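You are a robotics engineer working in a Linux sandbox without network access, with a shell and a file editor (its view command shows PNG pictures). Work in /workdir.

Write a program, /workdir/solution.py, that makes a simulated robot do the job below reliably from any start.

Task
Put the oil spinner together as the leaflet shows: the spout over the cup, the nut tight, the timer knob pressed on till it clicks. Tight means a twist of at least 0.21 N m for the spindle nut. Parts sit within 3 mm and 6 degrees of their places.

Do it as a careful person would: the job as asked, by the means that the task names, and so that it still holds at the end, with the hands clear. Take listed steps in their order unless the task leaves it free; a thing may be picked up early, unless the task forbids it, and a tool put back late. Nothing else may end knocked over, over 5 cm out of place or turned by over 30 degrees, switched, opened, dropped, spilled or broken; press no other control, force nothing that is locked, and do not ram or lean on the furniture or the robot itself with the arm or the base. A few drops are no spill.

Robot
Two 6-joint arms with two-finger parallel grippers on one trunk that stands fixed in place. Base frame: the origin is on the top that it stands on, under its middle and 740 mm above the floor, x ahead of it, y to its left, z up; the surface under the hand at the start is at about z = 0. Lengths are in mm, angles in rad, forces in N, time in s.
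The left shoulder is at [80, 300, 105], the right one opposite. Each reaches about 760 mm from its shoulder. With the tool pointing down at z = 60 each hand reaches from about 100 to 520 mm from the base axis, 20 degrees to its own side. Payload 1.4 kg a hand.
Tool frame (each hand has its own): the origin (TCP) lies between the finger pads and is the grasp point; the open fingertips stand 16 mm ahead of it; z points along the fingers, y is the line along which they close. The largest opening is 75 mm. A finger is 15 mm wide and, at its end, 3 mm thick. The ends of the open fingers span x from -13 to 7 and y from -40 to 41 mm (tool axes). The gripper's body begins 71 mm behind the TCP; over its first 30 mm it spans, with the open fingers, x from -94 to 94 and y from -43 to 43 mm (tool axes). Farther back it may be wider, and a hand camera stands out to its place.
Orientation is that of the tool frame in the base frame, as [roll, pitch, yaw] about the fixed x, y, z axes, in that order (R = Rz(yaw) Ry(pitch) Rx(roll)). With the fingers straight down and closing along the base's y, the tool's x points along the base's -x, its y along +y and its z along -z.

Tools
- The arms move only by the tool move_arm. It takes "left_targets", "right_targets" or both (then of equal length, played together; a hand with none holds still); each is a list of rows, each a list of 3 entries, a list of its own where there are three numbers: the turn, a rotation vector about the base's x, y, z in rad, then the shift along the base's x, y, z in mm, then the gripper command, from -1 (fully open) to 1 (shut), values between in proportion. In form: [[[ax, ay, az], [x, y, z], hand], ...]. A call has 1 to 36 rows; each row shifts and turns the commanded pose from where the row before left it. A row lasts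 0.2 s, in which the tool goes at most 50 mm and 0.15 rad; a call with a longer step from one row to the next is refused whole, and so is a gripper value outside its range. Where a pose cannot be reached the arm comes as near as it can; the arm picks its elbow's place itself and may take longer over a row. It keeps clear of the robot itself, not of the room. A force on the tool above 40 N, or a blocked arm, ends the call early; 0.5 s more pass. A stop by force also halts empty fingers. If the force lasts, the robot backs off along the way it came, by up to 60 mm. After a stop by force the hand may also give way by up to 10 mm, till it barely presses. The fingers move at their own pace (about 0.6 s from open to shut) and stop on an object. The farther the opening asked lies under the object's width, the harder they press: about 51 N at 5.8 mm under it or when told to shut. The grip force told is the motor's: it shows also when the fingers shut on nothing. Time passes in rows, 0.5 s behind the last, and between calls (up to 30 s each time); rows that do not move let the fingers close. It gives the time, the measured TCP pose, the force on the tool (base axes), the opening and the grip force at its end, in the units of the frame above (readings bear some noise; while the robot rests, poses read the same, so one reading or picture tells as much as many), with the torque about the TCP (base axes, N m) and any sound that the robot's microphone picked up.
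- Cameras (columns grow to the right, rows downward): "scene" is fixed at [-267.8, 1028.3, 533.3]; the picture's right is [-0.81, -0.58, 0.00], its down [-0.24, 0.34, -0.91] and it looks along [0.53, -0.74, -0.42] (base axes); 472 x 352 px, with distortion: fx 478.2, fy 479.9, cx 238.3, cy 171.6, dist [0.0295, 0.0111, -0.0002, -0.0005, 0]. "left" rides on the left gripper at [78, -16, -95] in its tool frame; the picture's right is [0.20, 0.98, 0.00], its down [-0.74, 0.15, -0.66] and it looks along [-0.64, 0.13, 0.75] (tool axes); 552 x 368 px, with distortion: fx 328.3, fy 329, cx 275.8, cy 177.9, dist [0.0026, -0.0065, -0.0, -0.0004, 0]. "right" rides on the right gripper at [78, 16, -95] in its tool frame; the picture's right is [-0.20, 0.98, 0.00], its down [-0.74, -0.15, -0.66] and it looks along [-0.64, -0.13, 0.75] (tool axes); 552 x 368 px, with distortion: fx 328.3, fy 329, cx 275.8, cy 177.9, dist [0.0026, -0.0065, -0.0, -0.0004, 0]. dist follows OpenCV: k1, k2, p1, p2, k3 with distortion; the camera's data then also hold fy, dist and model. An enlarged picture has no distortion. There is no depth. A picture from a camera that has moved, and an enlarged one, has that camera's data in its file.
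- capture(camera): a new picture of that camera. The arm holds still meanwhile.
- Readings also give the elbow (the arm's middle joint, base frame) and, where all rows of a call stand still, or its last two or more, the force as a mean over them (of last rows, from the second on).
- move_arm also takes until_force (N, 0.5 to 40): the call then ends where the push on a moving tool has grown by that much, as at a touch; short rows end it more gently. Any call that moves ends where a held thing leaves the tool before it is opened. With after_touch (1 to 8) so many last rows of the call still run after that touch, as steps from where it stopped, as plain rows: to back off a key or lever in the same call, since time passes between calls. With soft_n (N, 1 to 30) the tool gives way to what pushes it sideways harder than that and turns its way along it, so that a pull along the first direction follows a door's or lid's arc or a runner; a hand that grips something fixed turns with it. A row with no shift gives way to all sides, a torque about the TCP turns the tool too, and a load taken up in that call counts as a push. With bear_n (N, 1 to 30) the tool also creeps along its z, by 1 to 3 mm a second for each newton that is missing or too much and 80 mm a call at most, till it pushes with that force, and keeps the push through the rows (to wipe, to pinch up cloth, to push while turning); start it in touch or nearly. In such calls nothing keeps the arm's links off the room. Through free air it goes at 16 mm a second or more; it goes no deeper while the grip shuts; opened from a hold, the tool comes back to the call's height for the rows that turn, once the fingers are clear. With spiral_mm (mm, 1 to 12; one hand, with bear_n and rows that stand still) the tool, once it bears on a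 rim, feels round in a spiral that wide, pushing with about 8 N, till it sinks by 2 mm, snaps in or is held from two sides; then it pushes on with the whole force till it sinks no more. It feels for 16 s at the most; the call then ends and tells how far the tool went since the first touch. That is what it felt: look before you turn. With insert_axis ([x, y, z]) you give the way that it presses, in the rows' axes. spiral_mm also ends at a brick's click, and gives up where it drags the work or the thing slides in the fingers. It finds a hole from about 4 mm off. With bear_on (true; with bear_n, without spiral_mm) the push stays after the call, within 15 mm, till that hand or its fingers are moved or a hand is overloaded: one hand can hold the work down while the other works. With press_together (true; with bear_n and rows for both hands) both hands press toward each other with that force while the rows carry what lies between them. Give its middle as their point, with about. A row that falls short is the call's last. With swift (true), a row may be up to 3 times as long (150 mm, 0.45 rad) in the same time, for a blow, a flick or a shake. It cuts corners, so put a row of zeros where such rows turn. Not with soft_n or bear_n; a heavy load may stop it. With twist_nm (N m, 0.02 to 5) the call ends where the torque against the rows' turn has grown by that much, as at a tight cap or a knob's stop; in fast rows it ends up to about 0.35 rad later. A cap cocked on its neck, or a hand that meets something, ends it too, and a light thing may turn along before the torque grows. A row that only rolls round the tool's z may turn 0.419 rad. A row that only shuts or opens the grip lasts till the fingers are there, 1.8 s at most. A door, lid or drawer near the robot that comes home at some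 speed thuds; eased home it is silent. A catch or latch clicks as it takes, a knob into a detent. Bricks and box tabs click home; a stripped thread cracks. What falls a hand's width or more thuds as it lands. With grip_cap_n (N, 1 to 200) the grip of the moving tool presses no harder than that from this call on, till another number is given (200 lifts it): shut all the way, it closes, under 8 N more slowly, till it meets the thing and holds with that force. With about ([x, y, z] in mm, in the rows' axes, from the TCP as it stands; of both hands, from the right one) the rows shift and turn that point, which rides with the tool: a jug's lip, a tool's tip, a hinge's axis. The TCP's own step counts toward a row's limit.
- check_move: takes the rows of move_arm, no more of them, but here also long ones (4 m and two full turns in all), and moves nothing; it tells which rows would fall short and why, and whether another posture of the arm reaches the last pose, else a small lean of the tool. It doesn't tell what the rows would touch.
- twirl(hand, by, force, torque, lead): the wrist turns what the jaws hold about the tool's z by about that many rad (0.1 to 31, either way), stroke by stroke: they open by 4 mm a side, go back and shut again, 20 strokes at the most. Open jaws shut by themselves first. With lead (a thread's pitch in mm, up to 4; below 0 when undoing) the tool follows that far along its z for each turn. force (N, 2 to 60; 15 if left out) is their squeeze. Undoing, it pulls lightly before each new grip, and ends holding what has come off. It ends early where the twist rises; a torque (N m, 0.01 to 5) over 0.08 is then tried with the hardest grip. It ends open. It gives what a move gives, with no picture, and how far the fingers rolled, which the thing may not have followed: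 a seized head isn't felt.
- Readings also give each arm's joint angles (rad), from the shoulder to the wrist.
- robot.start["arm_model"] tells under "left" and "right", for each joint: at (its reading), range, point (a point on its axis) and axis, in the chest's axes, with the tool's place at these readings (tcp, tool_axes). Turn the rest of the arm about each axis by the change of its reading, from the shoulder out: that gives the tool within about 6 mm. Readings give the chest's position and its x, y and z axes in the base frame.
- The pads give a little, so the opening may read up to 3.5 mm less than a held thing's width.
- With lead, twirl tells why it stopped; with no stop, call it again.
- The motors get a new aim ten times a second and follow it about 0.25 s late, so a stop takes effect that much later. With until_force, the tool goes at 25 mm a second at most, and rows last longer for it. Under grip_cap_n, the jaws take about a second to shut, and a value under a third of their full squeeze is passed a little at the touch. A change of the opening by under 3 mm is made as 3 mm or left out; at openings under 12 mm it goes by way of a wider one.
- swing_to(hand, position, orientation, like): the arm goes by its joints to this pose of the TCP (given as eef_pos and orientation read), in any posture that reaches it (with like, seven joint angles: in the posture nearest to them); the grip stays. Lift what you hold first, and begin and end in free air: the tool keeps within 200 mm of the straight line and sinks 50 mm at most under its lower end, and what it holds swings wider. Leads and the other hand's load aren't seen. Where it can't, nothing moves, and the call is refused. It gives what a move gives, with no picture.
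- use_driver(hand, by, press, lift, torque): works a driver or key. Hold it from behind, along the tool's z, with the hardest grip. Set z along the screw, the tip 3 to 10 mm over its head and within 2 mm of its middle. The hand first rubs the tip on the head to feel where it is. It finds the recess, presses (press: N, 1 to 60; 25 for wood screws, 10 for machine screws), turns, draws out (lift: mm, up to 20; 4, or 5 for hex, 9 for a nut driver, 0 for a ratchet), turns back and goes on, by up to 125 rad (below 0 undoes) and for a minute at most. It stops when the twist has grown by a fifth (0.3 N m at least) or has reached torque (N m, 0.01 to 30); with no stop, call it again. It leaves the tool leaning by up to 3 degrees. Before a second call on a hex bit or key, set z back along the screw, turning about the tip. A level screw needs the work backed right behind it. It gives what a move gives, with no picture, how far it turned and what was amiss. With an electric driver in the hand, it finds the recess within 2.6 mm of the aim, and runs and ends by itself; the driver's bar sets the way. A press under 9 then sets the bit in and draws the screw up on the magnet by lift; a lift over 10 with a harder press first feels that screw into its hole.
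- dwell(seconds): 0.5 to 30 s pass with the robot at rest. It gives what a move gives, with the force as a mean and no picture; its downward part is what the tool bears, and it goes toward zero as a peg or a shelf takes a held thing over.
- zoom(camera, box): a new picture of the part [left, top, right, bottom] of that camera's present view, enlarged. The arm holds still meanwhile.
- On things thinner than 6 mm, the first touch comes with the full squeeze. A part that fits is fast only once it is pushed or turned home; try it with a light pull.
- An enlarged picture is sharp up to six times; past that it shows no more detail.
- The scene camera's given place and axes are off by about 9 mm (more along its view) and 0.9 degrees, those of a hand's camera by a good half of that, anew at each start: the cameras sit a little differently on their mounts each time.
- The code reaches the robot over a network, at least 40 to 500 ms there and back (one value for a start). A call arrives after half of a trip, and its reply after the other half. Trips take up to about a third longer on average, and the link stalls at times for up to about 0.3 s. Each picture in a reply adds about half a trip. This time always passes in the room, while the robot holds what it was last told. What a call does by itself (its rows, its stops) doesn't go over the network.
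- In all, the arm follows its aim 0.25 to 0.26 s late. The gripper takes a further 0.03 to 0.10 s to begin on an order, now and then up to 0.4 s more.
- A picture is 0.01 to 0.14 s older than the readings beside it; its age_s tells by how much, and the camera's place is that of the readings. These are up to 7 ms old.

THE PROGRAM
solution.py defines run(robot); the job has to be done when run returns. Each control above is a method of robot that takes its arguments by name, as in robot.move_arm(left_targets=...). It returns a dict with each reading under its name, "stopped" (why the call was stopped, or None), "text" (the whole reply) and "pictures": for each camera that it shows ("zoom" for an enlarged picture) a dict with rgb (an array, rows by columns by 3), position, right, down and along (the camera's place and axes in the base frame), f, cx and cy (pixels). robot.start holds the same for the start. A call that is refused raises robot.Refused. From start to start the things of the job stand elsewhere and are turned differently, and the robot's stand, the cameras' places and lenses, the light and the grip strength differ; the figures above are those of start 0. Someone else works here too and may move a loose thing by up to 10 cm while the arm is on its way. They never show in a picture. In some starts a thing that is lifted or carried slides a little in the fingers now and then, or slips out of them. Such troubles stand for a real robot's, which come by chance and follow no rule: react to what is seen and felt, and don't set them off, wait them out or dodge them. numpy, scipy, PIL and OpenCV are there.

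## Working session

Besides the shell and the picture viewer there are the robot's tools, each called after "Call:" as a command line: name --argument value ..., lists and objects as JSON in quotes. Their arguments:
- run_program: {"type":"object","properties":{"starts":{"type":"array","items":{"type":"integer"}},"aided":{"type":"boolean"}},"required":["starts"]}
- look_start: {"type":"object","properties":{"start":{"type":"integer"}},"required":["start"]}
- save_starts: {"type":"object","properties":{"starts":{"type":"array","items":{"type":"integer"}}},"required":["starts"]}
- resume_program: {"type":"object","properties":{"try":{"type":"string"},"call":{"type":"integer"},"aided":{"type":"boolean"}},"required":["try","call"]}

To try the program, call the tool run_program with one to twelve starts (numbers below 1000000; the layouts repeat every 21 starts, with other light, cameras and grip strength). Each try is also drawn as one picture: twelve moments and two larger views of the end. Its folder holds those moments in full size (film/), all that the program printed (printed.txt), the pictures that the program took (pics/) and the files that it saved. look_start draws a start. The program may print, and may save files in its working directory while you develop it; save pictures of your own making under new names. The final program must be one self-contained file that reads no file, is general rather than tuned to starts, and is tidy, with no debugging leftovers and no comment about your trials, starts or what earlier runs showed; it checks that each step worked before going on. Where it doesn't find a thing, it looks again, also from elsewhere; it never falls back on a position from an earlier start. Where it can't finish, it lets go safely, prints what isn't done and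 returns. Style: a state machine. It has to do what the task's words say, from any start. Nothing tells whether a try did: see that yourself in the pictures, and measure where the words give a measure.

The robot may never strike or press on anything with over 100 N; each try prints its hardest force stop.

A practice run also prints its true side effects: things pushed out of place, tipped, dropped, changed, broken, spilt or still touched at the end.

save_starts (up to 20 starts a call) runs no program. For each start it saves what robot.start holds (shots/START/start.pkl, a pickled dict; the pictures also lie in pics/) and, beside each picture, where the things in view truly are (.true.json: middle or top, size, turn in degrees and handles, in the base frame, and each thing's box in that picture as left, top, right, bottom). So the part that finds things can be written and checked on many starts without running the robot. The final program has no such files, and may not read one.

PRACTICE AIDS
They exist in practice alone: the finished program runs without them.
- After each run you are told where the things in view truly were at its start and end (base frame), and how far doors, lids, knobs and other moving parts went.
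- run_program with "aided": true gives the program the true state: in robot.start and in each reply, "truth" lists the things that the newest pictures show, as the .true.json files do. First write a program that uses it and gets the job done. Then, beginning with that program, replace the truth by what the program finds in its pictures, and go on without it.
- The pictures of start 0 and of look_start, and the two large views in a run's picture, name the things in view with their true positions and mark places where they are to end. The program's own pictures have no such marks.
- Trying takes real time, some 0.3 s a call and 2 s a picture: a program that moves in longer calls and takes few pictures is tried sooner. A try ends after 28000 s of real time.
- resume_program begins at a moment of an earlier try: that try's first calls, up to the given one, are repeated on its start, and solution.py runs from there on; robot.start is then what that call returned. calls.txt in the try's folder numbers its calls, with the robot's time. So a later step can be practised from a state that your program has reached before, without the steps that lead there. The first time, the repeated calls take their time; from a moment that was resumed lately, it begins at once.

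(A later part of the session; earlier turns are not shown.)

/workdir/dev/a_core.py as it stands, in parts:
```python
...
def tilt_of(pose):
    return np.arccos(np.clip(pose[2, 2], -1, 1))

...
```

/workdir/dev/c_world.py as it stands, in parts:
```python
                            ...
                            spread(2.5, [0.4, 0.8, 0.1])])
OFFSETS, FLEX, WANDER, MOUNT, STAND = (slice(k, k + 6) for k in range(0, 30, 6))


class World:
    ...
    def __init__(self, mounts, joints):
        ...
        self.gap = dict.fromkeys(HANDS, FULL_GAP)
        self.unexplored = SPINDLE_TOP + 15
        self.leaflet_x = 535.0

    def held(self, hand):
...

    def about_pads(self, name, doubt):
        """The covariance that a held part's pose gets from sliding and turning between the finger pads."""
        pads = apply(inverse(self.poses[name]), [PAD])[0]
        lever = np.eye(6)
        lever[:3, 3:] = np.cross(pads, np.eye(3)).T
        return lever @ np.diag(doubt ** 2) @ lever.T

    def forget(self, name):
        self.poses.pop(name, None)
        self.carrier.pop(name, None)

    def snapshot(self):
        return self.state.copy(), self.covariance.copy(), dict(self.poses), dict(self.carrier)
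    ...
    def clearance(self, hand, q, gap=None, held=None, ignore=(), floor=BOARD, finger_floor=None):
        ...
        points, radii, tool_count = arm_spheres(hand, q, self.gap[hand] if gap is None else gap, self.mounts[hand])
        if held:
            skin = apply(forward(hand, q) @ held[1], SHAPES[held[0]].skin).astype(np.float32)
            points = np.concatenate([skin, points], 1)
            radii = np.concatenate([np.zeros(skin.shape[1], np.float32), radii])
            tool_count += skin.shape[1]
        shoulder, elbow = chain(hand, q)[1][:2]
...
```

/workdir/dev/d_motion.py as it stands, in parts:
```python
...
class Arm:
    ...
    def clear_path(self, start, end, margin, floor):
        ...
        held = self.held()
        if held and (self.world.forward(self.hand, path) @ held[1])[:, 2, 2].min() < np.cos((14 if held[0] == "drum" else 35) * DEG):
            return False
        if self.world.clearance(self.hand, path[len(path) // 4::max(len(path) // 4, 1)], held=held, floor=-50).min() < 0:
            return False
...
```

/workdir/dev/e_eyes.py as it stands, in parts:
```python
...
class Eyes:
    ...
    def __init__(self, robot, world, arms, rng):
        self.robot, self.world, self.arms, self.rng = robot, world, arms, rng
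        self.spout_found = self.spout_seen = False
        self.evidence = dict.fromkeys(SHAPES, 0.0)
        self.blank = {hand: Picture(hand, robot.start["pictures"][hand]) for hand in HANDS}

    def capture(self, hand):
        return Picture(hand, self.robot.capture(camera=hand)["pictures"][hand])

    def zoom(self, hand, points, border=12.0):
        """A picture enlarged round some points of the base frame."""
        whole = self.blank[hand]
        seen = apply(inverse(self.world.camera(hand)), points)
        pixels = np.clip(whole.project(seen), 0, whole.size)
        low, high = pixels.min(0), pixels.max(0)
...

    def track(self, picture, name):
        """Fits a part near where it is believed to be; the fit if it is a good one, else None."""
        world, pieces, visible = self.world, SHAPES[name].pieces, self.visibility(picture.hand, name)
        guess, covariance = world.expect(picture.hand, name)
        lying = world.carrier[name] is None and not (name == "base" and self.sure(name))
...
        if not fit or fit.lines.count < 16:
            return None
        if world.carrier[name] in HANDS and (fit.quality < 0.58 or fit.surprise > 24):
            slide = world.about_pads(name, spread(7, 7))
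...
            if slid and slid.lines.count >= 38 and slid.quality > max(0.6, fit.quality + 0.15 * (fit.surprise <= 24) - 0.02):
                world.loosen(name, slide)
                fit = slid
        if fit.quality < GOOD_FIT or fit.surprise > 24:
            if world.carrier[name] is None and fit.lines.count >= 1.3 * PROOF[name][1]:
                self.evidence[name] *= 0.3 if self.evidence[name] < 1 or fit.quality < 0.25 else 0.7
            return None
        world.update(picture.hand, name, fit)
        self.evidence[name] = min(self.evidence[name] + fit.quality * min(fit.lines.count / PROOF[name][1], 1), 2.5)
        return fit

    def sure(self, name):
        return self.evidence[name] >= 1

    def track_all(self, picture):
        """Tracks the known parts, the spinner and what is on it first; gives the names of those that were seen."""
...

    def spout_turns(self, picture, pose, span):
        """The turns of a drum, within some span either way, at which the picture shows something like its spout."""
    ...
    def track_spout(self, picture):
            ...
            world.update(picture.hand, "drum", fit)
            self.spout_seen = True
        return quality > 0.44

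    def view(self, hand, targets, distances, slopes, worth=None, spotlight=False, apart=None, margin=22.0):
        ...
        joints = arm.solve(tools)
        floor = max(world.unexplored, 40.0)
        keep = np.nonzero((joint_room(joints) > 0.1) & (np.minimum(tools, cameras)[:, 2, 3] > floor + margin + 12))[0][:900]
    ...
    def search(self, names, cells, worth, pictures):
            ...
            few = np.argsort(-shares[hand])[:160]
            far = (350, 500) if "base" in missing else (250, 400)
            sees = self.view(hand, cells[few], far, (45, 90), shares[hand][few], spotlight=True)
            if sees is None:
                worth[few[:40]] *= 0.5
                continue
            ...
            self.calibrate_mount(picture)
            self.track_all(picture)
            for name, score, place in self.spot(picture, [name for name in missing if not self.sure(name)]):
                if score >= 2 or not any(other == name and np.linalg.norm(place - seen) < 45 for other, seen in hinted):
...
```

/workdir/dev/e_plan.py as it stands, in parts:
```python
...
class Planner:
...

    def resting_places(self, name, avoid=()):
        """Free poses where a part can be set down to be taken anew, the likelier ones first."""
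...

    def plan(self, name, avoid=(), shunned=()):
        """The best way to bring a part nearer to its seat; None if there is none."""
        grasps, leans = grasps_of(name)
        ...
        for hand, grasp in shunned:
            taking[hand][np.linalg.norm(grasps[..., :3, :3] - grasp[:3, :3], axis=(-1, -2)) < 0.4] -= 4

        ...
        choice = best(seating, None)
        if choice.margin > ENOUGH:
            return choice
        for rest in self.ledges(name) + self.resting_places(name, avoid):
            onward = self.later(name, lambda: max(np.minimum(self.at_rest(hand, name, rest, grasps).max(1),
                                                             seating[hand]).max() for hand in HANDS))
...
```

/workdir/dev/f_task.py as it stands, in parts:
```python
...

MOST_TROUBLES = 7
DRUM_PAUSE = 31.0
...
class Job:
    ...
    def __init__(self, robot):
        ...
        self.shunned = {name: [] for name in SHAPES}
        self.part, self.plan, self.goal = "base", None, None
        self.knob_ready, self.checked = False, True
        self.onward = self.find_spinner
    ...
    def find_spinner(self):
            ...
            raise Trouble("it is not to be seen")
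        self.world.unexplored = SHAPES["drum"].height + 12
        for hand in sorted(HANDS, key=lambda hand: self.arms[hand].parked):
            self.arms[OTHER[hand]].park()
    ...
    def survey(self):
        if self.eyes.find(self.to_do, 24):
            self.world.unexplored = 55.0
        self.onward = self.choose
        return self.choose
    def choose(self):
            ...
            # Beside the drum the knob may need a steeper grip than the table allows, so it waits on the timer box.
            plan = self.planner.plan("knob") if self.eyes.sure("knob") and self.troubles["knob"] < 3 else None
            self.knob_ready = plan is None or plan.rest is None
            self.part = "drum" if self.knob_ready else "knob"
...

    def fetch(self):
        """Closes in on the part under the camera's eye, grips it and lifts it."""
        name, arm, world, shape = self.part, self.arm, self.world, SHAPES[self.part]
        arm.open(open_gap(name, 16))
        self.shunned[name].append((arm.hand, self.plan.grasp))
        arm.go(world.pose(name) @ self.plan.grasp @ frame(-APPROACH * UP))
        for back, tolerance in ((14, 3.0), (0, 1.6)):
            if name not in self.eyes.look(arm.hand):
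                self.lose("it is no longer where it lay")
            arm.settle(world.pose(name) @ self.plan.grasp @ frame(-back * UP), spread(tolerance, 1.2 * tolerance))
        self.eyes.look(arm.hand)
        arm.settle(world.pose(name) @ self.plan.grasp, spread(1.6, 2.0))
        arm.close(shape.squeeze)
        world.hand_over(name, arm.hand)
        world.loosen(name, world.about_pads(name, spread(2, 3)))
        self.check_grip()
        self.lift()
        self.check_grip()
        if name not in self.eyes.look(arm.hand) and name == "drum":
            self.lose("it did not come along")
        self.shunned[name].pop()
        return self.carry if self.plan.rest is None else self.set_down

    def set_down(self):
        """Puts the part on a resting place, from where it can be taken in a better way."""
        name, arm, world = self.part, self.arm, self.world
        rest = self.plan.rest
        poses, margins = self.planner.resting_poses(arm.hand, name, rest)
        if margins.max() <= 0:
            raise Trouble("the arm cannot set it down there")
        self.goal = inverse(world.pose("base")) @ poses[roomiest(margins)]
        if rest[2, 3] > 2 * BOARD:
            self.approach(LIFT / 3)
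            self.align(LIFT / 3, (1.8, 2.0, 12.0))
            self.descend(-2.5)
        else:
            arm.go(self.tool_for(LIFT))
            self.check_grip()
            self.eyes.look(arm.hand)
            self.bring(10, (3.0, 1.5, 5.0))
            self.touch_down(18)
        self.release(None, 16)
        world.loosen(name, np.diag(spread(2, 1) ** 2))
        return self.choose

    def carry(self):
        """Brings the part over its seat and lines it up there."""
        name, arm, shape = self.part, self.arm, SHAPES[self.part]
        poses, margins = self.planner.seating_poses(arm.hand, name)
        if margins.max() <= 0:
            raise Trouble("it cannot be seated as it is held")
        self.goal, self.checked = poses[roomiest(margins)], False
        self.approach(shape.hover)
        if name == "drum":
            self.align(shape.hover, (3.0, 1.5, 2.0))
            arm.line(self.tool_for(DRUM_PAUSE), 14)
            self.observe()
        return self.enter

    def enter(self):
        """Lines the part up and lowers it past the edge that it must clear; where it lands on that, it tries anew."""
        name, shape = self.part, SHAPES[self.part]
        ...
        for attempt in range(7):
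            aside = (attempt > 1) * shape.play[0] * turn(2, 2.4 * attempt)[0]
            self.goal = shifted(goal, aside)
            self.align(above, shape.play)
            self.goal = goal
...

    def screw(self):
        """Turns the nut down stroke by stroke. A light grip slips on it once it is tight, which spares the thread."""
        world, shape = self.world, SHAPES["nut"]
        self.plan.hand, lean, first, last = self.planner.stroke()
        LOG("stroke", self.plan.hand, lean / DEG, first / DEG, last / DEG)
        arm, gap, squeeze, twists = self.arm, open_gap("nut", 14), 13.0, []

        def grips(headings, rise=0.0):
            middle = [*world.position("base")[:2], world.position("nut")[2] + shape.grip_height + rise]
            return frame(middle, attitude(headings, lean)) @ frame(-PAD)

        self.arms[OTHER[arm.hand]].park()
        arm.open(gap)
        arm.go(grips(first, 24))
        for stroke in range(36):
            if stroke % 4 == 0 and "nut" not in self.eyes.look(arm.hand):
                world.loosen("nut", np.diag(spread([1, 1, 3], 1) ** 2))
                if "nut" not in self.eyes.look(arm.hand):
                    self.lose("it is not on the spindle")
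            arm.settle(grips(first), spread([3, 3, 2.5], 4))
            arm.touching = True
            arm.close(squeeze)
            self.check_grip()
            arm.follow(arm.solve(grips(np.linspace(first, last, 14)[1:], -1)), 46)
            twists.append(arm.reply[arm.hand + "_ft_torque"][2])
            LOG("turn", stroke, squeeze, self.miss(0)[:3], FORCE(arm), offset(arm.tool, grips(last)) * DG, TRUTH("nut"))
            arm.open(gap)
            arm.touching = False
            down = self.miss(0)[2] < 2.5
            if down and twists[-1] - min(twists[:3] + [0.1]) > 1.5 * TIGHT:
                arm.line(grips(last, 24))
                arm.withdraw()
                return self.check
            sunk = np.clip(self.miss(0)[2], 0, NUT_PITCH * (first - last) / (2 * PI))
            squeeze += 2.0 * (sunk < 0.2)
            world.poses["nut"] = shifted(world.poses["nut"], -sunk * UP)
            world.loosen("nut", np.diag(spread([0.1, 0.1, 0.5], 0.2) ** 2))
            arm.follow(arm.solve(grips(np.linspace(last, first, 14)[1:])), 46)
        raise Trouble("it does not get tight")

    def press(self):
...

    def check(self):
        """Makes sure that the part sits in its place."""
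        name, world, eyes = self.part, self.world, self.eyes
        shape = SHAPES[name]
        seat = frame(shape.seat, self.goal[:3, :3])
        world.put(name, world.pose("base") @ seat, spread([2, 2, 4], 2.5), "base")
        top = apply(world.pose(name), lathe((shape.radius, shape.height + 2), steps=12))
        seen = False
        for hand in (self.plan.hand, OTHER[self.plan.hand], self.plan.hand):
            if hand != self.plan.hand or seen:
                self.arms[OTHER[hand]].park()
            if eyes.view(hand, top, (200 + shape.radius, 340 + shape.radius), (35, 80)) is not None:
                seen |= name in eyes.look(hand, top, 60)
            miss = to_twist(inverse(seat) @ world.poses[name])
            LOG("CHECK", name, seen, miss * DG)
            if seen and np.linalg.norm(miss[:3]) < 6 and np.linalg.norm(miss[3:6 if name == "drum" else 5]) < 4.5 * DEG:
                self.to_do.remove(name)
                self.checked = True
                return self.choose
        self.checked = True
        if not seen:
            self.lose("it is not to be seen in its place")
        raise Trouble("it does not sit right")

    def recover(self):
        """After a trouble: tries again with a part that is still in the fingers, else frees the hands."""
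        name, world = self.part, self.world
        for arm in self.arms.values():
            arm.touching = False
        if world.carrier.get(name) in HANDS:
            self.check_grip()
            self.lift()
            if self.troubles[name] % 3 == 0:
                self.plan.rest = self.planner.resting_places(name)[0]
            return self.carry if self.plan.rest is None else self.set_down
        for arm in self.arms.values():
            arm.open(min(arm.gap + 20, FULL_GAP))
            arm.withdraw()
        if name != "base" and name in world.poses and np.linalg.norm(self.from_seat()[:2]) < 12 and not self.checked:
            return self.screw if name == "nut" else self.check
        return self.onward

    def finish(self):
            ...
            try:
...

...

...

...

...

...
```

```bash
cd /workdir/dev; python3 - <<'E'
from ed import *
import re
# evidence lives in the world
sub('c_world.py','''        self.unexplored = SPINDLE_TOP + 15
        self.leaflet_x = 535.0
''','''        self.evidence = dict.fromkeys(SHAPES, 0.0)

    def sure(self, name):
        return self.evidence[name] >= 1

    @property
    def unexplored(self):
        """The height up to which there may be things that have not been located."""
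        tops = [SHAPES[name].skin[:, 2].max() for name in SHAPES if not self.sure(name) and not self.carrier.get(name)]
        return max(tops + [41.0]) + 14
''')
sub('c_world.py','self.leaflet_x','LEAFLET_X')
sub('c_world.py','''OFFSETS, FLEX, WANDER, MOUNT, STAND = (slice(k, k + 6) for k in range(0, 30, 6))
''','''OFFSETS, FLEX, WANDER, MOUNT, STAND = (slice(k, k + 6) for k in range(0, 30, 6))
LEAFLET_X = 535.0
''')
method('c_world.py','about_pads','''
    def about_pads(self, name, doubt):
        """The covariance that a held part's pose gets from sliding and turning between the pads (tool axes)."""
        back = inverse(self.poses[name])
        lever = np.kron(np.eye(2), back[:3, :3])
        lever[:3, 3:] = np.cross(apply(back, [PAD])[0], back[:3, :3].T).T
        return lever @ np.diag(doubt ** 2) @ lever.T
''')
sub('c_world.py','''    def forget(self, name):
        self.poses.pop(name, None)
        self.carrier.pop(name, None)

''','')
sub('e_eyes.py','''        self.evidence = dict.fromkeys(SHAPES, 0.0)
''','')
sub('e_eyes.py','''    def sure(self, name):
        return self.evidence[name] >= 1

''','')
for f in ('e_eyes.py','f_task.py'):
    s=open(f).read()
    s=s.replace('self.eyes.evidence','self.world.evidence').replace('self.evidence','self.world.evidence').replace('self.eyes.sure','self.world.sure').replace('self.sure(','self.world.sure(')
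    open(f,'w').write(s)
method('e_eyes.py','track','''
    def track(self, picture, name):
        """Fits a part near where it is believed to be; the fit if it is a good one, else None."""
        world, pieces, visible = self.world, SHAPES[name].pieces, self.visibility(picture.hand, name)
        guess, covariance = world.expect(picture.hand, name)
        lying = world.carrier[name] is None and not (name == "base" and world.sure(name))
        fit = fit_model(picture, guess, covariance * 1.5, pieces, visible, self.rng, 0.3 if lying else 0.65)
        if not fit or fit.lines.count < 16:
            return None
        for angle in (6, 14):
            if world.carrier[name] in HANDS and (fit.quality < 0.58 or fit.surprise > 24):
                slide = world.about_pads(name, spread([6, 2, 6], [4, angle, 4]))
                slid = fit_model(picture, guess, covariance + slide, pieces, visible, self.rng, 0.5)
                if slid and slid.lines.count >= 38 and slid.quality > max(0.6, fit.quality + 0.15 * (fit.surprise <= 24) - 0.02):
                    world.loosen(name, slide)
                    fit = slid
        if fit.quality < GOOD_FIT or fit.surprise > 24:
            if world.carrier[name] is None and fit.lines.count >= 1.3 * PROOF[name][1]:
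                world.evidence[name] *= 0.7 if world.sure(name) and fit.quality > 0.25 else 0.3
            return None
        world.update(picture.hand, name, fit)
        world.evidence[name] = min(world.evidence[name] + fit.quality * min(fit.lines.count / PROOF[name][1], 1), 2.5)
        return fit
''')
sub('e_eyes.py','''    def spout_turns(self''','''    def spot_loaded_base(self, picture):
        """Looks all round its last place for a spinner that has been moved with the drum on it."""
        world = self.world
        before, pose, evidence, found = world.snapshot(), world.pose("base"), dict(world.evidence), []
        for shift in block(range(-90, 91, 45), range(-90, 91, 45), [0]):
            world.put("base", shifted(pose, shift), lying_doubt("base", 18))
            fits = [self.track(picture, name) for name in ("base", "drum")]
            if all(fits):
                found.append((sum(fit.weight.sum() for fit in fits), world.snapshot()))
            world.restore(before)
            world.evidence = dict(evidence)
        support, best = max(found, key=lambda pair: pair[0], default=(0, None))
        if support > 90:
            world.restore(best)
            world.evidence["base"] = 0.7

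    def spout_turns(self''')
sub('e_eyes.py','''            far = (350, 500) if "base" in missing else (250, 400)
            sees = self.view(hand, cells[few], far, (45, 90), shares[hand][few], spotlight=True)
''','''            far = (350, 500) if "base" in missing else (250, 400)
            loaded = "base" in missing and world.carrier.get("drum") == "base"
            sees = self.view(hand, cells[few], far, (30, 60) if loaded else (45, 90), shares[hand][few], spotlight=True)
''')
sub('e_eyes.py','''            self.track_all(picture)
            for name, score, place in self.spot(''','''            if "base" not in self.track_all(picture) and loaded:
                self.spot_loaded_base(picture)
                continue
            for name, score, place in self.spot(''')
sub('e_eyes.py','floor = max(world.unexplored, 40.0)','floor = world.unexplored')
method('d_motion.py','travel','''
    def travel(self, goal):
        """Goes to joint angles through free air; tells whether it found a way."""
        route = self.route(goal, self.world.unexplored) or self.route(goal, self.world.unexplored, 8.0)
        if route:
            path = np.vstack([np.linspace(a, b, 12)[1:] for a, b in zip(route, route[1:])])
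            self.follow(path, 28.0 if self.world.held(self.hand) else 42.0)
        return bool(route)
''')
method('d_motion.py','go','''
    def go(self, poses):
        """Goes to the first of some poses that leaves room enough, else to the roomiest; tells whether it could."""
        joints = self.solve(np.array(poses))
        free = np.minimum(self.world.clearance(self.hand, joints, held=self.held()), 400 * joint_room(joints))
        best = free.clip(None, 20).argmax()
        return joint_room(joints[best]) > 0.01 and self.travel(joints[best])
''')
sub('d_motion.py','''        if held and (self.world.forward(self.hand, path) @ held[1])[:, 2, 2].min() < np.cos((14 if held[0] == "drum" else 35) * DEG):
            return False
''','''        if held:
            tilts = tilt_of(self.world.forward(self.hand, path) @ held[1])
            if tilts.max() > max((14 if held[0] == "drum" else 35) * DEG, tilt_of(self.tool @ held[1]) + 5 * DEG):
                return False
''')
sub('a_core.py','np.clip(pose[2, 2], -1, 1)','np.clip(pose[..., 2, 2], -1, 1)')
# planner
method('e_plan.py','resting_places','''
    def resting_places(self, name, lay):
        """Free poses where a part can be set down to be taken anew, the likelier ones first."""
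        world, shape = self.world, SHAPES[name]
        places = block(np.arange(130, 480, 25), np.arange(-400, 440, 25), [BOARD / 2])
        poses = frame(places[np.argsort(np.hypot(places[:, 0] - 250, places[:, 1] - world.position("base")[1] / 2))])
        if name == "drum":
            places = lay[:3, 3] + block((0, -40), (0, -40, 40), [0])
            poses = frame(places[:, None], turn(2, np.arange(0, 360, 20) * DEG)).reshape(-1, 4, 4)
        skins = apply(poses, shape.skin)
        free = np.min([np.linalg.norm(skins[..., :2] - root(hand)[:2], axis=-1).min(1) - 90 for hand in HANDS], axis=0)
        for other in world.poses:
            if other != name:
                local = apply(inverse(world.pose(other)), skins)
                free = np.minimum(free, solid_distance(local, np.zeros(len(shape.skin)), SHAPES[other].solids))
        poses = poses[free > (12 if name == "drum" else 25)]
        return list(poses[:30] if name == "drum" else poses[:100:4])
''')
sub('e_plan.py','''    def plan(self, name, avoid=(), shunned=()):
        """The best way to bring a part nearer to its seat; None if there is none."""''','''    def plan(self, name, rested=False, shunned=()):
        """The best way to bring a part nearer to its seat; None if there is none."""''')
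sub('e_plan.py','''        if choice.margin > ENOUGH:
            return choice
        for rest in self.ledges(name) + self.resting_places(name, avoid):
''','''        if choice.margin > (3 if rested else ENOUGH):
            return choice
        for rest in self.ledges(name) + self.resting_places(name, pose):
            if name != "drum" and np.linalg.norm((rest - pose)[:3, 3]) < 15:
                continue
''')
sub('e_plan.py','< 0.4] -= 4','< 0.5] -= 5')
# the job
sub('f_task.py','MOST_TROUBLES = 7','MOST_TROUBLES = 9')
sub('f_task.py','''        self.part, self.plan, self.goal = "base", None, None
''','''        self.lay, self.rested = {}, set()
        self.part, self.plan, self.goal = "base", None, None
''')
sub('f_task.py','''        self.world.unexplored = SHAPES["drum"].height + 12
''','')
sub('f_task.py','''        if self.eyes.find(self.to_do, 24):
            self.world.unexplored = 55.0
''','''        self.eyes.find(self.to_do, 20)
''')
sub('f_task.py','''self.planner.plan("knob") if self.world.sure("knob") and self.troubles["knob"] < 3 else None''','''self.planner.plan("knob", "knob" in self.rested) if self.eyes.find(["knob"], 8) else None''')
sub('f_task.py','''self.knob_ready = plan is None or plan.rest is None''','''self.knob_ready = plan is None or plan.rest is None or self.troubles["knob"] > 4''')
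sub('f_task.py','self.planner.plan(self.part, shunned=self.shunned[self.part])','self.planner.plan(self.part, self.part in self.rested, self.shunned[self.part])')
method('f_task.py','fetch','''
    def fetch(self):
        """Closes in on the part under the camera's eye, grips it and lifts it."""
        name, arm, world, shape = self.part, self.arm, self.world, SHAPES[self.part]
        arm.open(open_gap(name, 16))
        self.shunned[name].append((arm.hand, self.plan.grasp))
        self.reach([world.pose(name) @ self.plan.grasp @ frame(-APPROACH * UP)])
        for back, tolerance in ((14, 3.0), (0, 1.6)):
            if name not in self.eyes.look(arm.hand):
                self.lose("it is no longer where it lay")
            arm.settle(world.pose(name) @ self.plan.grasp @ frame(-back * UP), spread(tolerance, 1.2 * tolerance))
        self.eyes.look(arm.hand)
        arm.settle(world.pose(name) @ self.plan.grasp, spread(1.6, 2.0))
        arm.close(shape.squeeze)
        if world.position(name)[2] < 3 * BOARD:
            self.lay[name] = frame([*world.position(name)[:2], BOARD / 2], turn(2, yaw_of(world.pose(name))))
        world.hand_over(name, arm.hand)
        world.loosen(name, world.about_pads(name, spread(2, [5, 3, 5] if name == "drum" else 3)))
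        self.eyes.spout_seen = False
        self.check_grip()
        self.lift()
        self.check_grip()
        if name not in self.eyes.look(arm.hand) and name == "drum":
            self.lose("it did not come along")
        self.shunned[name].pop()
        return self.carry if self.plan.rest is None else self.set_down
''')
method('f_task.py','set_down','''
    def set_down(self):
        """Puts the part on a resting place, from where it can be taken in a better way."""
        name, arm, world = self.part, self.arm, self.world
        self.arms[OTHER[arm.hand]].park()
        for rest in [self.plan.rest] + self.planner.resting_places(name, self.lay[name]):
            poses, margins = self.planner.resting_poses(arm.hand, name, rest)
            self.goal, ledge = inverse(world.pose("base")) @ poses[roomiest(margins)], rest[2, 3] > 3 * BOARD
            if margins.max() > 1 and (ledge or arm.go([self.tool_for(LIFT)])):
                break
        else:
            raise Trouble("the arm finds no place to set it down")
        if ledge:
            self.approach(LIFT / 3)
            self.align(LIFT / 3, (1.8, 2.0, 12.0))
            self.descend(-2.5)
            self.knob_ready = True
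        else:
            self.check_grip()
            self.eyes.look(arm.hand)
            self.bring(10, (3.0, 1.5, 5.0))
            self.touch_down(18)
        self.release("base" if ledge else None, 16)
        world.loosen(name, np.diag(spread(2, 1) ** 2))
        self.rested.add(name)
        return self.choose
''')
method('f_task.py','carry','''
    def carry(self):
        """Brings the part over its seat and lines it up there."""
        name, arm, shape = self.part, self.arm, SHAPES[self.part]
        poses, margins = self.planner.seating_poses(arm.hand, name)
        if margins.max() <= 0:
            self.plan.rest = self.lay[name]
            raise Trouble("it cannot be seated as it is held")
        self.goal, self.checked = poses[roomiest(margins)], False
        self.approach(shape.hover)
        if name == "drum":
            self.align(shape.hover, (3.0, 1.5, 4.0))
            arm.line(self.tool_for(DRUM_PAUSE), 14)
            self.show_spout()
        return self.enter
''')
sub('f_task.py','''            aside = (attempt > 1) * shape.play[0] * turn(2, 2.4 * attempt)[0]
            self.goal = shifted(goal, aside)
''','''            if attempt > 1 and name == "drum":
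                self.goal = goal @ frame(rot=turn(2, (-1) ** attempt * (1 + attempt // 2) * DEG))
            elif attempt > 1:
                self.goal = shifted(goal, shape.play[0] * turn(2, 2.4 * attempt)[0])
''')
sub('f_task.py','''        self.arms[OTHER[arm.hand]].park()
        arm.open(gap)
        arm.go(grips(first, 24))
''','''        self.arms[OTHER[arm.hand]].park()
        arm.open(gap)
        self.reach([grips(first, up) @ frame(-back * UP) for up in (16, 8, 0) for back in (35, 50)])
''')
sub('f_task.py','''                arm.line(grips(last, 24))
''','')
method('f_task.py','check','''
    def check(self):
        """Makes sure that the part sits in its place."""
        name, world, eyes = self.part, self.world, self.eyes
        shape = SHAPES[name]
        seat = frame(shape.seat, self.goal[:3, :3])
        world.put(name, world.pose("base") @ seat, spread([2, 2, 4], 2.5), "base")
        points = apply(world.pose(name), lathe((shape.radius, shape.height + 2), steps=12))
        wanted, seen, slopes = {name}, set(), (35, 80)
        if name == "drum":
            points, wanted, slopes = np.vstack([points[::2], self.spout_points()]), {name, "spout"}, (15, 65)
        for attempt, hand in enumerate((self.plan.hand, OTHER[self.plan.hand], self.plan.hand)):
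            if attempt:
                self.arms[OTHER[hand]].park()
            if eyes.view(hand, points, (200 + shape.radius, 340 + shape.radius), slopes) is not None:
                seen |= eyes.look(hand, points, 60)
            miss = to_twist(inverse(seat) @ world.poses[name])
            LOG("CHECK", name, seen, miss * DG)
            right = np.linalg.norm(miss[:3]) < 6 and np.linalg.norm(miss[3:6 if name == "drum" else 5]) < 4.5 * DEG
            if right and (wanted <= seen or attempt == 2 and name in seen):
                self.to_do.remove(name)
                self.checked = True
                return self.choose
        self.checked = True
        if name not in seen:
            self.lose("it is not to be seen in its place")
        raise Trouble("it does not sit right")
''')
method('f_task.py','recover','''
    def recover(self):
        """After a trouble: tries again with a part that is still in the fingers, else frees the hands."""
        name, world = self.part, self.world
        for arm in self.arms.values():
            arm.touching = False
        if world.carrier.get(name) in HANDS:
            if self.in_fingers():
                self.lift()
                if self.troubles[name] % 3 == 0:
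                    self.plan.rest = self.lay[name]
                return self.carry if self.plan.rest is None else self.set_down
            self.doubt_place()
        for arm in self.arms.values():
            arm.open(min(arm.gap + 20, FULL_GAP))
            arm.withdraw()
        if name != "base" and name in world.poses and np.linalg.norm(self.from_seat()[:2]) < 12 and not self.checked:
            return self.screw if name == "nut" else self.check
        return self.onward
''')
method('f_task.py','finish','''
    def finish(self):
        """Puts down what is still held, takes the hands clear, and tells how things stand."""
        steps = [arm.clear_away for arm in self.arms.values()]
        if self.world.carrier.get(self.part) in HANDS and self.in_fingers():
            self.plan.rest = self.lay[self.part]
            steps = [self.lift, self.set_down] + steps
        for step in steps:
            try:
                step()
            except (Trouble, self.robot.Refused) as trouble:
                print(trouble)
        print("Not done: " + ", ".join(self.to_do) if self.to_do else "The oil spinner is put together.")
''')
s=open('d_motion.py').read()+'''
    def clear_away(self):
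        self.open(min(self.gap + 20, FULL_GAP))
        self.withdraw()
        self.park()
''';open('d_motion.py','w').write(s)
method('f_task.py','lose','''
    def doubt_place(self):
        """Gives up the belief about where the part is; it will be looked for on the table, from there on."""
        world, name = self.world, self.part
        world.put(name, frame([*world.position(name)[:2], BOARD / 2], turn(2, yaw_of(world.pose(name)))),
                  lying_doubt(name, 12))
        world.evidence[name] = 0.0

    def lose(self, why):
        self.doubt_place()
        raise Trouble(why)

    def reach(self, poses):
        """Takes the hand to one of some poses; the other hand makes way if it must."""
        if not self.arm.go(poses):
            self.arms[OTHER[self.plan.hand]].park()
            if not self.arm.go(poses):
                raise Trouble(f"the {self.plan.hand} arm finds no free way")
''')
method('f_task.py','approach','''
    def approach(self, rise):
        """Brings the part to some height over its goal, once a camera has shown the spinner to be where it was."""
        name, world = self.part, self.world
        outward = world.pose("base")[:3, 0] * np.sign(round(self.goal[0, 3]))
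        for ups in ((70, 50, 30, 15, 0), (0, 8, 20))[int(self.goal[2, 3] + rise > SPINDLE_TOP):]:
            self.reach([shifted(self.tool_for(rise + up), out * outward) for up in ups for out in (0, 15)])
            self.check_grip()
            world.loosen(name, world.about_pads(name, spread(0.8, 1.5)))
            seen = self.eyes.look(self.plan.hand)
            if not {"base", name} <= seen or ups[0] == 0:
                seen |= self.observe()
            if "base" not in seen:
                self.find_base()

    def spout_points(self):
        return apply(self.world.pose("drum"), block(np.linspace(98, 128, 6), (-7, 7), (3, 15)))

    def show_spout(self):
        """Turns the drum on the spindle towards the free hand, until that has seen where the spout points."""
        arm, world, other = self.arm, self.world, OTHER[self.plan.hand]
        axis, start = world.position("base"), arm.tool
        toward = np.sign(np.cross(world.pose("drum")[:3, 0], root(other) - axis)[2])
        done = 0.0
        self.observe()
        for angle in np.array([0, 30, 60, -30, -60, 0]) * toward * DEG:
            angle *= not self.eyes.spout_seen
            if angle != done:
                self.arms[other].park()
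                path = arm.solve(np.array([turned_about(start, axis, a) for a in np.linspace(done, angle, 16)[1:]]))
                if angle and (joint_room(path).min() < 0.03 or world.clearance(arm.hand, path).min() < 4):
                    continue
                arm.follow(path, 20)
                done = angle
            if not self.eyes.spout_seen or not angle and self.arms[other].parked:
                self.eyes.view(other, self.spout_points(), (200, 500), (5, 55), margin=26)
                self.eyes.look(other, np.vstack([self.eyes.skin("drum"), self.spout_points()]))
''')
sub('f_task.py','''            spout = apply(self.world.pose("drum"), block(np.linspace(98, 128, 6), (-7, 7), (3, 15)))
            return np.vstack([spout, apply''','''            return np.vstack([self.spout_points(), apply''')
sub('f_task.py','''        return {*self.eyes.look(self.plan.hand), *self.eyes.look(OTHER[self.plan.hand], self.work_points(), 25)}''','''        return self.eyes.look(self.plan.hand) | self.eyes.look(OTHER[self.plan.hand], self.work_points(), 25)''')
sub('z_dev.py',"'find_spinner survey","'find_spinner survey")
E
grep -n "arm.go\|\.go(" f_task.py; cd ..; ./mk.sh x.py; cat > /tmp/a.py <<'E'
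import sys; sys.path.insert(0,'/workdir/dev')
from st import *
for r in ('017_start0/st0281*','017_start8/st0375*','017_start17/st0497*'):
    job=load(r); w=job.world; w.evidence=job.eyes.evidence; vars(w).pop('unexplored',0)
    hand,lean,first,last=job.planner.stroke(); print(hand,lean/DEG,first/DEG,last/DEG)
    w.joints[OTHER[hand]]=home(OTHER[hand])
    def grips(headings, rise=0.0):
            middle = [*w.position("base")[:2], w.position("nut")[2] + 19 + rise]
            return frame(middle, attitude(headings, lean)) @ frame(-PAD)
    for hd in (first,last):
        q=w.solve(hand,np.array([grips(hd, up) @ frame(-back * UP) for up in (16, 8, 0) for back in (0,35, 50)]))
        print(joint_room(q).round(2)*100,w.clearance(hand,q,46))
    w.put('nut',w.pose('base')@seat_of('nut'),np.zeros(6),'base')
    for n in ('lid','knob'):
        p=job.planner.plan(n); print(n,p and (p.hand,p.margin,np.arctan2(-p.grasp[2,0],-p.grasp[2,2])/DEG,p.rest is None))
E
OMP_NUM_THREADS=1 python3 /tmp/a.py
```

```text
150:            if margins.max() > 1 and (ledge or arm.go([self.tool_for(LIFT)])):
356:        if not self.arm.go(poses):
358:            if not self.arm.go(poses):
left 50.0 30.000000000000004 -84.0
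[ -1. -24. -34.   2. -20. -31.   5. -17. -27.] [ 7.9 31.8 45.1  7.6 26.  39.3  7.5 21.6 34.4]
[  4. -19. -29.   7. -15. -26.  11. -12. -22.] [ 8.2 31.2 44.5  7.8 25.4 38.7  7.7 21.  33.7]
lid ('right', np.float64(21.42067910507554), np.float64(55.0), True)
knob ('left', np.float64(4.678682741289222), np.float64(-25.000000000000004), True)
left 40.0 35.999999999999986 -84.0
[  0. -20. -31.   4. -16. -25.   8. -12. -21.] [ 7.7 34.2 47.9  7.3 27.7 41.3  7.1 22.  35.3]
[ -1. -22. -32.   2. -17. -27.   6. -13. -22.] [ 8.2 33.7 47.3  7.8 27.1 40.7  7.7 21.4 34.5]
lid ('right', np.float64(21.547848556064377), np.float64(59.99999999999999), True)
knob ('left', np.float64(8.188415029594932), np.float64(-35.0), False)
right 50.0 119.99999999999999 0.0
[  2. -21. -31.   5. -17. -27.   9. -13. -22.] [ 8.2 31.6 44.9  7.9 26.  39.2  7.9 21.7 34.4]
[  9. -12. -22.  13.  -8. -18.  16.  -5. -14.] [ 7.9 31.5 30.9  7.6 25.6 29.7  7.5 21.2 28.5]
lid ('right', np.float64(21.313033766978172), np.float64(35.0), True)
knob ('left', np.float64(7.691255597460376), np.float64(59.99999999999999), True)
```

```bash
cd /workdir/dev; python3 - <<'E'
from ed import *
sub('f_task.py','''        def grips(headings, rise=0.0):
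            middle = [*world.position("base")[:2], world.position("nut")[2] + shape.grip_height + rise]
            return frame(middle, attitude(headings, lean)) @ frame(-PAD)
''','''        def grips(headings, rise=0.0, flatter=0.0):
            middle = [*world.position("base")[:2], world.position("nut")[2] + shape.grip_height + rise]
            return frame(middle, attitude(headings, lean + flatter * DEG)) @ frame(-PAD)
''')
sub('f_task.py','''[grips(first, up) @ frame(-back * UP) for up in (16, 8, 0) for back in (35, 50)]''','''[grips(first, 12, flatter) @ frame(-32 * UP) for flatter in range(0, 31, 5)]''')
E
cd ..; ./mk.sh x.py; cat > /tmp/a.py <<'E'
import sys; sys.path.insert(0,'/workdir/dev')
from st import *
for r in ('017_start0/st0281*','017_start8/st0375*','017_start17/st0497*'):
    job=load(r); w=job.world; w.evidence=job.eyes.evidence; vars(w).pop('unexplored',0)
    hand,lean,first,last=job.planner.stroke(); print(hand,lean/DEG,first/DEG,last/DEG)
    w.joints[OTHER[hand]]=home(OTHER[hand])
    def grips(headings, rise=0.0,fl=0):
            middle = [*w.position("base")[:2], w.position("nut")[2] + 19 + rise]
            return frame(middle, attitude(headings, lean+fl*DEG)) @ frame(-PAD)
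    for hd in (first,):
        T=np.array([grips(hd, 12,f) @ frame(-32 * UP) for f in range(0,31,5)]);q=w.solve(hand,T)
        print(joint_room(q).round(2)*100,w.clearance(hand,q,46)); k=np.minimum(400*joint_room(q),w.clearance(hand,q,46)).clip(None,20).argmax()
        q=w.solve(hand,between(T[k],grips(hd),12)); print(k,joint_room(q).round(2)*100,w.clearance(hand,q,46))
E
OMP_NUM_THREADS=1 python3 /tmp/a.py; cd dev; grep -n "unexplored\|evidence" off.py offl.py; (OMP_NUM_THREADS=1 timeout 250 python3 t5.py 0 drum > /tmp/t0 2>&1 &  OMP_NUM_THREADS=1 timeout 250 python3 t5.py 1 drum >/tmp/t1 2>&1; wait); cat /tmp/t0 /tmp/t1
```

```text
left 50.0 30.000000000000004 -84.0
[-20. -22. -25. -30. -38. -50. -66.] [26.2 25.2 24.1 23.2 22.2 21.4 20.6]
0 [-20. -18. -15. -13. -11.  -8.  -6.  -4.  -1.   1.   3.   5.] [26.2 23.  19.9 16.9 14.2 11.8 10.   8.6  7.6  7.5  7.7  7.5]
left 40.0 35.999999999999986 -84.0
[-16. -13. -11. -10. -10. -13. -18.] [28.2 27.2 26.1 25.1 24.1 23.1 22.2]
3 [-10.  -8.  -5.  -3.  -1.   0.   2.   3.   4.   6.   7.   8.] [25.1 22.1 19.2 16.4 13.9 11.8  9.9  8.1  7.4  7.2  7.3  7.1]
right 50.0 119.99999999999999 0.0
[-17. -15. -16. -18. -23. -33. -51.] [26.1 25.1 24.2 23.3 22.4 21.6 20.9]
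1 [-15. -13. -10.  -8.  -6.  -3.  -1.   1.   3.   5.   7.   9.] [25.1 22.1 19.2 16.5 14.1 12.  10.4  8.8  8.1  7.9  8.   7.9]
0 4: drum l50 m22; 0s
2 -169: drum l50 m22; 0s
5 -10: drum l45 m18 via[429 352   8]; 3s
7 -163: drum l50 m13 via[430 467   8]; 1s
10 13: drum l55 m14; 0s
14 -4: drum l50 m15 via[438 167   8]; 3s
17 159: drum l50 m22; 0s
19 -96: drum l50 m22; 0s
1 -93: drum l50 m22; 0s
3 160: drum l50 m19; 1s
6 -92: drum l50 m20 via[465 562   8]; 4s
8 -90: drum l50 m22; 0s
13 -86: drum l45 m15 via[428 368   8]; 4s
15 0: drum l50 m11 via[465 405   8]; 5s
18 172: drum l50 m22; 0s
```

```bash
cd /workdir/dev; python3 - <<'E'
from ed import *
method('f_task.py','screw','''
    def screw(self):
        """Turns the nut down stroke by stroke. A light grip slips on it once it is tight, which spares the thread."""
        world, shape = self.world, SHAPES["nut"]
        self.plan.hand, lean, first, last = self.planner.stroke()
        LOG("stroke", self.plan.hand, lean / DEG, first / DEG, last / DEG)
        arm, gap, squeeze, twists, heading = self.arm, open_gap("nut", 14), 13.0, [], (first + last) / 2

        def grips(headings, rise=0.0, flatter=0.0):
            middle = [*world.position("base")[:2], world.position("nut")[2] + shape.grip_height + rise]
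            return frame(middle, attitude(headings, lean + flatter * DEG)) @ frame(-PAD)

        def sweep(start, end, rise=0.0):
            arm.follow(arm.solve(grips(np.linspace(start, end, 14)[1:], rise)), 46)

        self.arms[OTHER[arm.hand]].park()
        arm.open(gap)
        self.reach([grips(heading, 12, flatter) @ frame(-32 * UP) for flatter in range(0, 31, 5)])
        self.look_at_nut()
        arm.line(grips(heading))
        for stroke in range(36):
            sweep(heading, first)
            if stroke % 4 == 0:
                self.look_at_nut()
            arm.settle(grips(first), spread([3, 3, 2.5], 4))
            arm.touching = True
            arm.close(squeeze)
            self.check_grip()
            sweep(first, last, -1)
            twists.append(arm.reply[arm.hand + "_ft_torque"][2])
            LOG("turn", stroke, squeeze, self.miss(0)[:3], FORCE(arm), offset(arm.tool, grips(last)) * DG, TRUTH("nut"))
            arm.open(gap)
            arm.touching, heading = False, last
            if self.miss(0)[2] < 2.5 and twists[-1] - min(twists[:3] + [0.1]) > 1.5 * TIGHT:
                sweep(last, (first + last) / 2, 3)
                arm.withdraw()
                return self.check
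            sunk = np.clip(self.miss(0)[2], 0, NUT_PITCH * (first - last) / (2 * PI))
            squeeze += 2.0 * (sunk < 0.2)
            world.poses["nut"] = shifted(world.poses["nut"], -sunk * UP)
            world.loosen("nut", np.diag(spread([0.1, 0.1, 0.5], 0.2) ** 2))
        raise Trouble("it does not get tight")
''')
sub('f_task.py','''    def spout_points(self):''','''    def look_at_nut(self):
        for _ in range(2):
            if "nut" in self.eyes.look(self.plan.hand):
                return
            self.world.loosen("nut", np.diag(spread([1, 1, 3], 1) ** 2))
        self.lose("it is not on the spindle")

    def spout_points(self):''')
E
cd ..; ./mk.sh x.py; sed -i 's/for hd in (first,):/for hd in ((first+last)\/2,):/' /tmp/a.py; OMP_NUM_THREADS=1 python3 /tmp/a.py; cat > /tmp/b.py <<'E'
import sys; sys.path.insert(0,'/workdir/dev')
from st import *
# replay spout tracking on recorded pictures
L=pickle.load(open('/workdir/runs/017_start8/log.pkl','rb'))
job=load('017_start8/st0115*'); w=job.world; e=job.eyes; w.evidence=e.evidence; vars(w).pop('unexplored',0)
class SP: n=0; truth={}
S.SPY=SP; S.JOB[0]=job; S.overlay=lambda *a:0
for run,lo,hi in(('017_start8',86,135),('017_start3',133,180)):
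  L=pickle.load(open(f'/workdir/runs/{run}/log.pkl','rb')); w.mounts=L['mounts']; w.first_joints={h:joint_reading(h,L['log'][0][2]) for h in HANDS}
  for n,h,snap,joints,gap in L['pics']:
    if not lo<=n<=hi or (h=='left' and snap[3]['drum']): continue
    w.restore(snap);w.joints=joints;w.gap=gap;SP.n=n; e.spout_found=snap[3]['drum'] is not None
    for t in L['log'][n][2]['truth']: SP.truth[t['name'].split()[-1]]=t
    P=L['log'][n][2]['pictures']; pic=Picture(h,P.get('zoom') or P[h])
    if e.track(pic,'drum'): e.track_spout(pic)
E
OMP_NUM_THREADS=1 python3 /tmp/b.py 2>&1 | sed -E 's/ +/ /g; s/tilt [^ ]+//' | cut -c1-90
```

```text
left 50.0 30.000000000000004 -84.0
[52. 62. 73. 71. 62. 53. 45.] [25.8 24.8 23.7 22.7 21.8 20.9 20.1]
0 [52. 54. 55. 57. 58. 59. 61. 62. 64. 65. 67. 68.] [25.8 22.6 19.5 16.5 13.8 11.5  9.8  8.4  7.6  7.5  7.5  7.5]
left 40.0 35.999999999999986 -84.0
[41. 53. 64. 76. 87. 86. 77.] [27.8 26.7 25.6 24.5 23.5 22.4 21.4]
0 [41. 43. 44. 46. 47. 49. 50. 52. 53. 55. 56. 58.] [27.8 24.4 21.  17.7 14.7 11.9  9.6  8.2  7.   7.   7.2  7. ]
right 50.0 119.99999999999999 0.0
[65. 77. 89. 91. 81. 70. 59.] [25.9 24.9 23.9 23.  22.1 21.3 20.5]
0 [65. 66. 67. 69. 70. 72. 73. 75. 76. 77. 79. 80.] [25.9 22.7 19.6 16.7 14.1 11.8 10.1  8.6  7.7  7.6  7.7  7.6]
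 #88l drum q0.77 s0 n119 7/9/8 err [ 1.4 -2.8 -2.9]  yaw -92.6
 #88l spout q0.12 s0 n30 1 err [ 1.4 -2.7 -2.9]  yaw -0.3
 #91l drum q0.80 s1 n168 7/10/8/6 err [ 0.5 -1.8 -1.2]  yaw 0.9
 #91l spout q0.02 s0 n12 0 err [ 0.5 -1.8 -1.2]  yaw -1.0
 #94l drum q0.82 s2 n99 7/9/9 err [-0.8 -2.5 -1.7]  yaw -0.4
 #96l drum q0.79 s6 n77 7/9/8 err [-1.1 -2.4 -1.2]  yaw -0.5
 #98l drum q0.76 s2 n54 7/8/8 err [-1.1 -2.2 -1. ]  yaw -0.4
 #108r drum q0.92 s6 n48 4/-/9 err [ 8.3 -3.8 -3.5]  yaw -7.4
 #108r drum q0.92 s6 n48 4/-/9 err [ 8.3 -3.8 -3.5]  yaw -7.4
 #111r drum q0.90 s6 n52 9/-/9 err [ 2.2 -1.2 -1.5]  yaw -4.3
 #111r drum q0.90 s6 n52 9/-/9 err [ 2.2 -1.2 -1.5]  yaw -4.3
 #115r drum q0.96 s3 n32 -/-/10 err [ 1.8 -3.2 -3.6]  yaw -5.0
 #118r drum q0.95 s4 n32 -/-/9 err [ 2.3 -2.9 -0.4]  yaw -4.6
 #121r drum q0.84 s2 n32 7/-/8 err [ 3.1 -2.5 -1.5]  yaw -4.7
 #125r drum q0.89 s2 n29 -/-/9 err [ 3.4 -2.3 -1.3]  yaw -7.0
 #128r drum q0.63 s9 n65 7/7/6 err [ 2.8 -2.1 -3.9]  yaw -6.7
 #132r drum q0.70 s6 n29 -/-/7 err [ 3.5 -1. -0.5]  yaw -7.4
 #135r drum q0.61 s3 n65 6/7/5 err [ 2.8 -1.7 -3.5]  yaw -6.7
 #134l drum q0.73 s5 n112 8/9/6 err [-5.1 5.3 -0.6]  yaw -94.6
 #134l spout q0.10 s1 n22 1 err [-5.1 5.3 -0.6]  yaw -1.1
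 #137l drum q0.84 s1 n160 8/9/5/8 err [-3. 3.9 -0.6]  yaw -0.5
 #137l spout q0.77 s0 n33 8 err [-3. 3.9 -0.6]  yaw -1.5
 #140l drum q0.83 s6 n96 9/8/7 err [-2.7 3.4 -0.6]  yaw -0.8
 #142l drum q0.84 s3 n30 9/-/7 err [-2.6 3.4 -0.8]  yaw -0.7
 #144l drum q0.81 s2 n32 9/-/7 err [-2.6 3.4 -0.8]  yaw -0.7
 #154r drum q0.85 s3 n32 -/-/8 err [-1.3 -0.8 -3.3]  yaw -8.3
 #154r spout q0.24 s0 n25 2 err [-1.4 -1.7 -2.9]  yaw -10.8
 #154r drum q0.85 s3 n32 -/-/8 err [-1.3 -0.8 -3.3]  yaw -8.3
 #154r spout q0.24 s0 n25 2 err [-1.4 -1.7 -2.9]  yaw -10.8
 #159r drum q0.82 s10 n35 -/-/8 err [-3.8 2.5 -1.5]  yaw -10.4
 #159r drum q0.82 s10 n35 -/-/8 err [-3.8 2.5 -1.5]  yaw -10.4
 #163r drum q0.82 s2 n24 -/-/8 err [-1.9 -0.7 -1. ]  yaw -10.3
 #163r spout q0.38 s1 n21 4 err [-1.9 -0.3 -1.1]  yaw -4.4
 #169r drum q0.83 s3 n23 -/-/8 err [-4.2 4. -3.3]  yaw -3.0
 #169r spout q0.66 s1 n28 7 err [-4.1 4.2 -3.6]  yaw -2.7
 #172r drum q0.83 s1 n38 5/1/9 err [-4. 4. -3.8]  yaw -3.0
 #175r drum q0.85 s2 n48 7/9/9 err [-4.1 3.3 -3. ]  yaw -2.1
 #175r spout q0.50 s2 n25 5 err [-4.1 3.3 -3.1]  yaw -2.1
 #178r drum q0.85 s3 n98 8/9/9 err [-4.1 4.6 -3.6]  yaw -2.6
 #178r spout q0.12 s4 n28 1 err [-3.9 4.5 -3.7]  yaw -2.4
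```

```bash
cd /workdir/dev; python3 - <<'E'
from ed import *
sub('e_eyes.py','self.spout_found = self.spout_seen = False','self.spout_found = False')
sub('e_eyes.py','''            self.spout_seen = True
''','')
sub('f_task.py','''        self.eyes.spout_seen = False
''','''        world.spin(name, 0, 4 * DEG)
''')
method('f_task.py','show_spout','''
    def show_spout(self):
        """Turns the drum on the spindle towards the free hand, until that has seen where the spout points."""
        arm, world, other = self.arm, self.world, OTHER[self.plan.hand]
        axis, start, done = world.position("base"), arm.tool, 0.0
        toward = np.sign(np.cross(world.pose("drum")[:3, 0], root(other) - axis)[2])
        self.observe(world.pose("drum")[:3, 1])
        for angle in np.array([0, 35, 70, -35, -70, 0]) * toward * DEG:
            known = world.expect("base", "drum")[1][5, 5] < (1.2 * DEG) ** 2
            angle *= not known
            if angle != done:
                self.arms[other].park()
                path = arm.solve(np.array([turned_about(start, axis, a) for a in np.linspace(done, angle, 16)[1:]]))
                if angle and (joint_room(path).min() < 0.03 or world.clearance(arm.hand, path).min() < 4):
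                    continue
                arm.follow(path, 20)
                done = angle
            if not known:
                self.eyes.view(other, self.spout_points(), (200, 500), (5, 55), apart=world.pose("drum")[:3, 1], margin=26)
                self.eyes.look(other, np.vstack([self.eyes.skin("drum"), self.spout_points()]))
        if self.arms[other].parked:
            self.observe()
''')
method('f_task.py','align','''
    def doubt(self, tolerance):
        """How unsure the part's place over the spinner is, in tolerances, and in which direction most."""
        covariance, axes = self.world.expect("base", self.part)[1], self.world.pose(self.part)[:3, :2]
        values, vectors = np.linalg.eigh(covariance[:2, :2])
        sideways, turned = np.sqrt(values[1]) / tolerance[0], np.sqrt(covariance[5, 5]) / tolerance[5]
        LOG("doubt", np.sqrt(np.diag(covariance)) * DG)
        return (turned / 1.5, axes[:, 1]) if self.part == "drum" and turned > 1.5 * sideways else (sideways, axes @ vectors[:, 1])

    def align(self, rise, play):
        """Corrects the held part's pose until the cameras show it straight over its goal."""
        for attempt in range(7):
            tolerance = self.bring(rise, play)
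            seen = self.watch()
            self.check_grip()
            if not self.world.sure("base"):
                raise Trouble("the spinner is no longer where it stood")
            doubt, direction = self.doubt(tolerance)
            LOG("align", self.miss(rise) * DG, f"{doubt:.1f}", sorted(seen & {self.part, "base", "spout"}))
            if (doubt > 0.7 or self.part not in seen) and attempt in (0, 2, 4):
                self.observe(direction)
            elif self.part in seen and np.linalg.norm(self.miss(rise) / tolerance) < 1.4 + attempt / 6:
                return
        raise Trouble("it does not line up")
''')
sub('f_task.py','self.align(shape.hover, (3.0, 1.5, 4.0))','self.align(shape.hover, (3.0, 1.5, 6.0))')
sub('z_dev.py','''_wrap(Eyes,'track_spout',lambda s,r,pic:r and (print(f'  #{SPY.n}{pic.hand[0]} spout',fdesc(LAST[0]),terr(s.world,'drum')),overlay(pic,LAST[0],(0,255,255),'spout')))''',
'''_wrap(World,'update',lambda s,r,h,n,f:UPD.__setitem__(0,f));UPD=[0]
_wrap(Eyes,'track_spout',lambda s,r,pic:r and (print(f'  #{SPY.n}{pic.hand[0]} spout',fdesc(UPD[0]),terr(s.world,'drum')),overlay(pic,UPD[0],(0,255,255),'spout')))''')
E
cd ..; ./mk.sh x.py; cat > dev/lint.py <<'E'
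import ast,sys,builtins
src=open('/workdir/solution.py').read(); t=ast.parse(src)
defined=set(dir(builtins)); attrs=set(); 
for n in ast.walk(t):
    if isinstance(n,(ast.FunctionDef,ast.ClassDef)): defined.add(n.name); attrs.add(n.name)
    elif isinstance(n,ast.Name) and isinstance(n.ctx,ast.Store): defined.add(n.id); attrs.add(n.id)
    elif isinstance(n,ast.alias): defined.add((n.asname or n.name).split('.')[0])
    elif isinstance(n,ast.arg): defined.add(n.arg)
    elif isinstance(n,ast.ExceptHandler): defined.add(n.name)
    elif isinstance(n,ast.Attribute) and isinstance(n.ctx,ast.Store): attrs.add(n.attr)
import symtable
def walk(s):
    for y in s.get_symbols():
        if y.is_global() and y.is_referenced() and y.get_name() not in top and not hasattr(builtins,y.get_name()): print('undefined',s.get_name(),y.get_name())
    for c in s.get_children(): walk(c)
st=symtable.symtable(src,'s','exec'); top={y.get_name() for y in st.get_symbols() if y.is_assigned() or y.is_imported() or y.is_namespace()}; walk(st)
cls={c.name:{n.name for n in c.body if isinstance(n,ast.FunctionDef)}|{n.attr for n in ast.walk(c) if isinstance(n,ast.Attribute) and isinstance(n.ctx,ast.Store) and ast.unparse(n.value)=='self'} for c in t.body if isinstance(c,ast.ClassDef)}
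own={'world':'World','self.world':'World','eyes':'Eyes','self.eyes':'Eyes','arm':'Arm','self.arm':'Arm','self.planner':'Planner'}
for c in t.body:
    if isinstance(c,ast.ClassDef) and c.name in('World','Eyes','Arm','Planner','Job'):
        for n in ast.walk(c):
            if isinstance(n,ast.Attribute):
                v=ast.unparse(n.value); k=c.name if v=='self' else own.get(v)
                if k and n.attr not in cls[k]: print('no attr',c.name,n.lineno,v,n.attr)
used={n.attr for n in ast.walk(t) if isinstance(n,ast.Attribute)}|{n.id for n in ast.walk(t) if isinstance(n,ast.Name) and isinstance(n.ctx,ast.Load)}
print('unused',[x for x in top|set().union(*cls.values()) if x not in used and not x.startswith('_')])
E
python3 dev/lint.py
```

```text
unused ['os']
```

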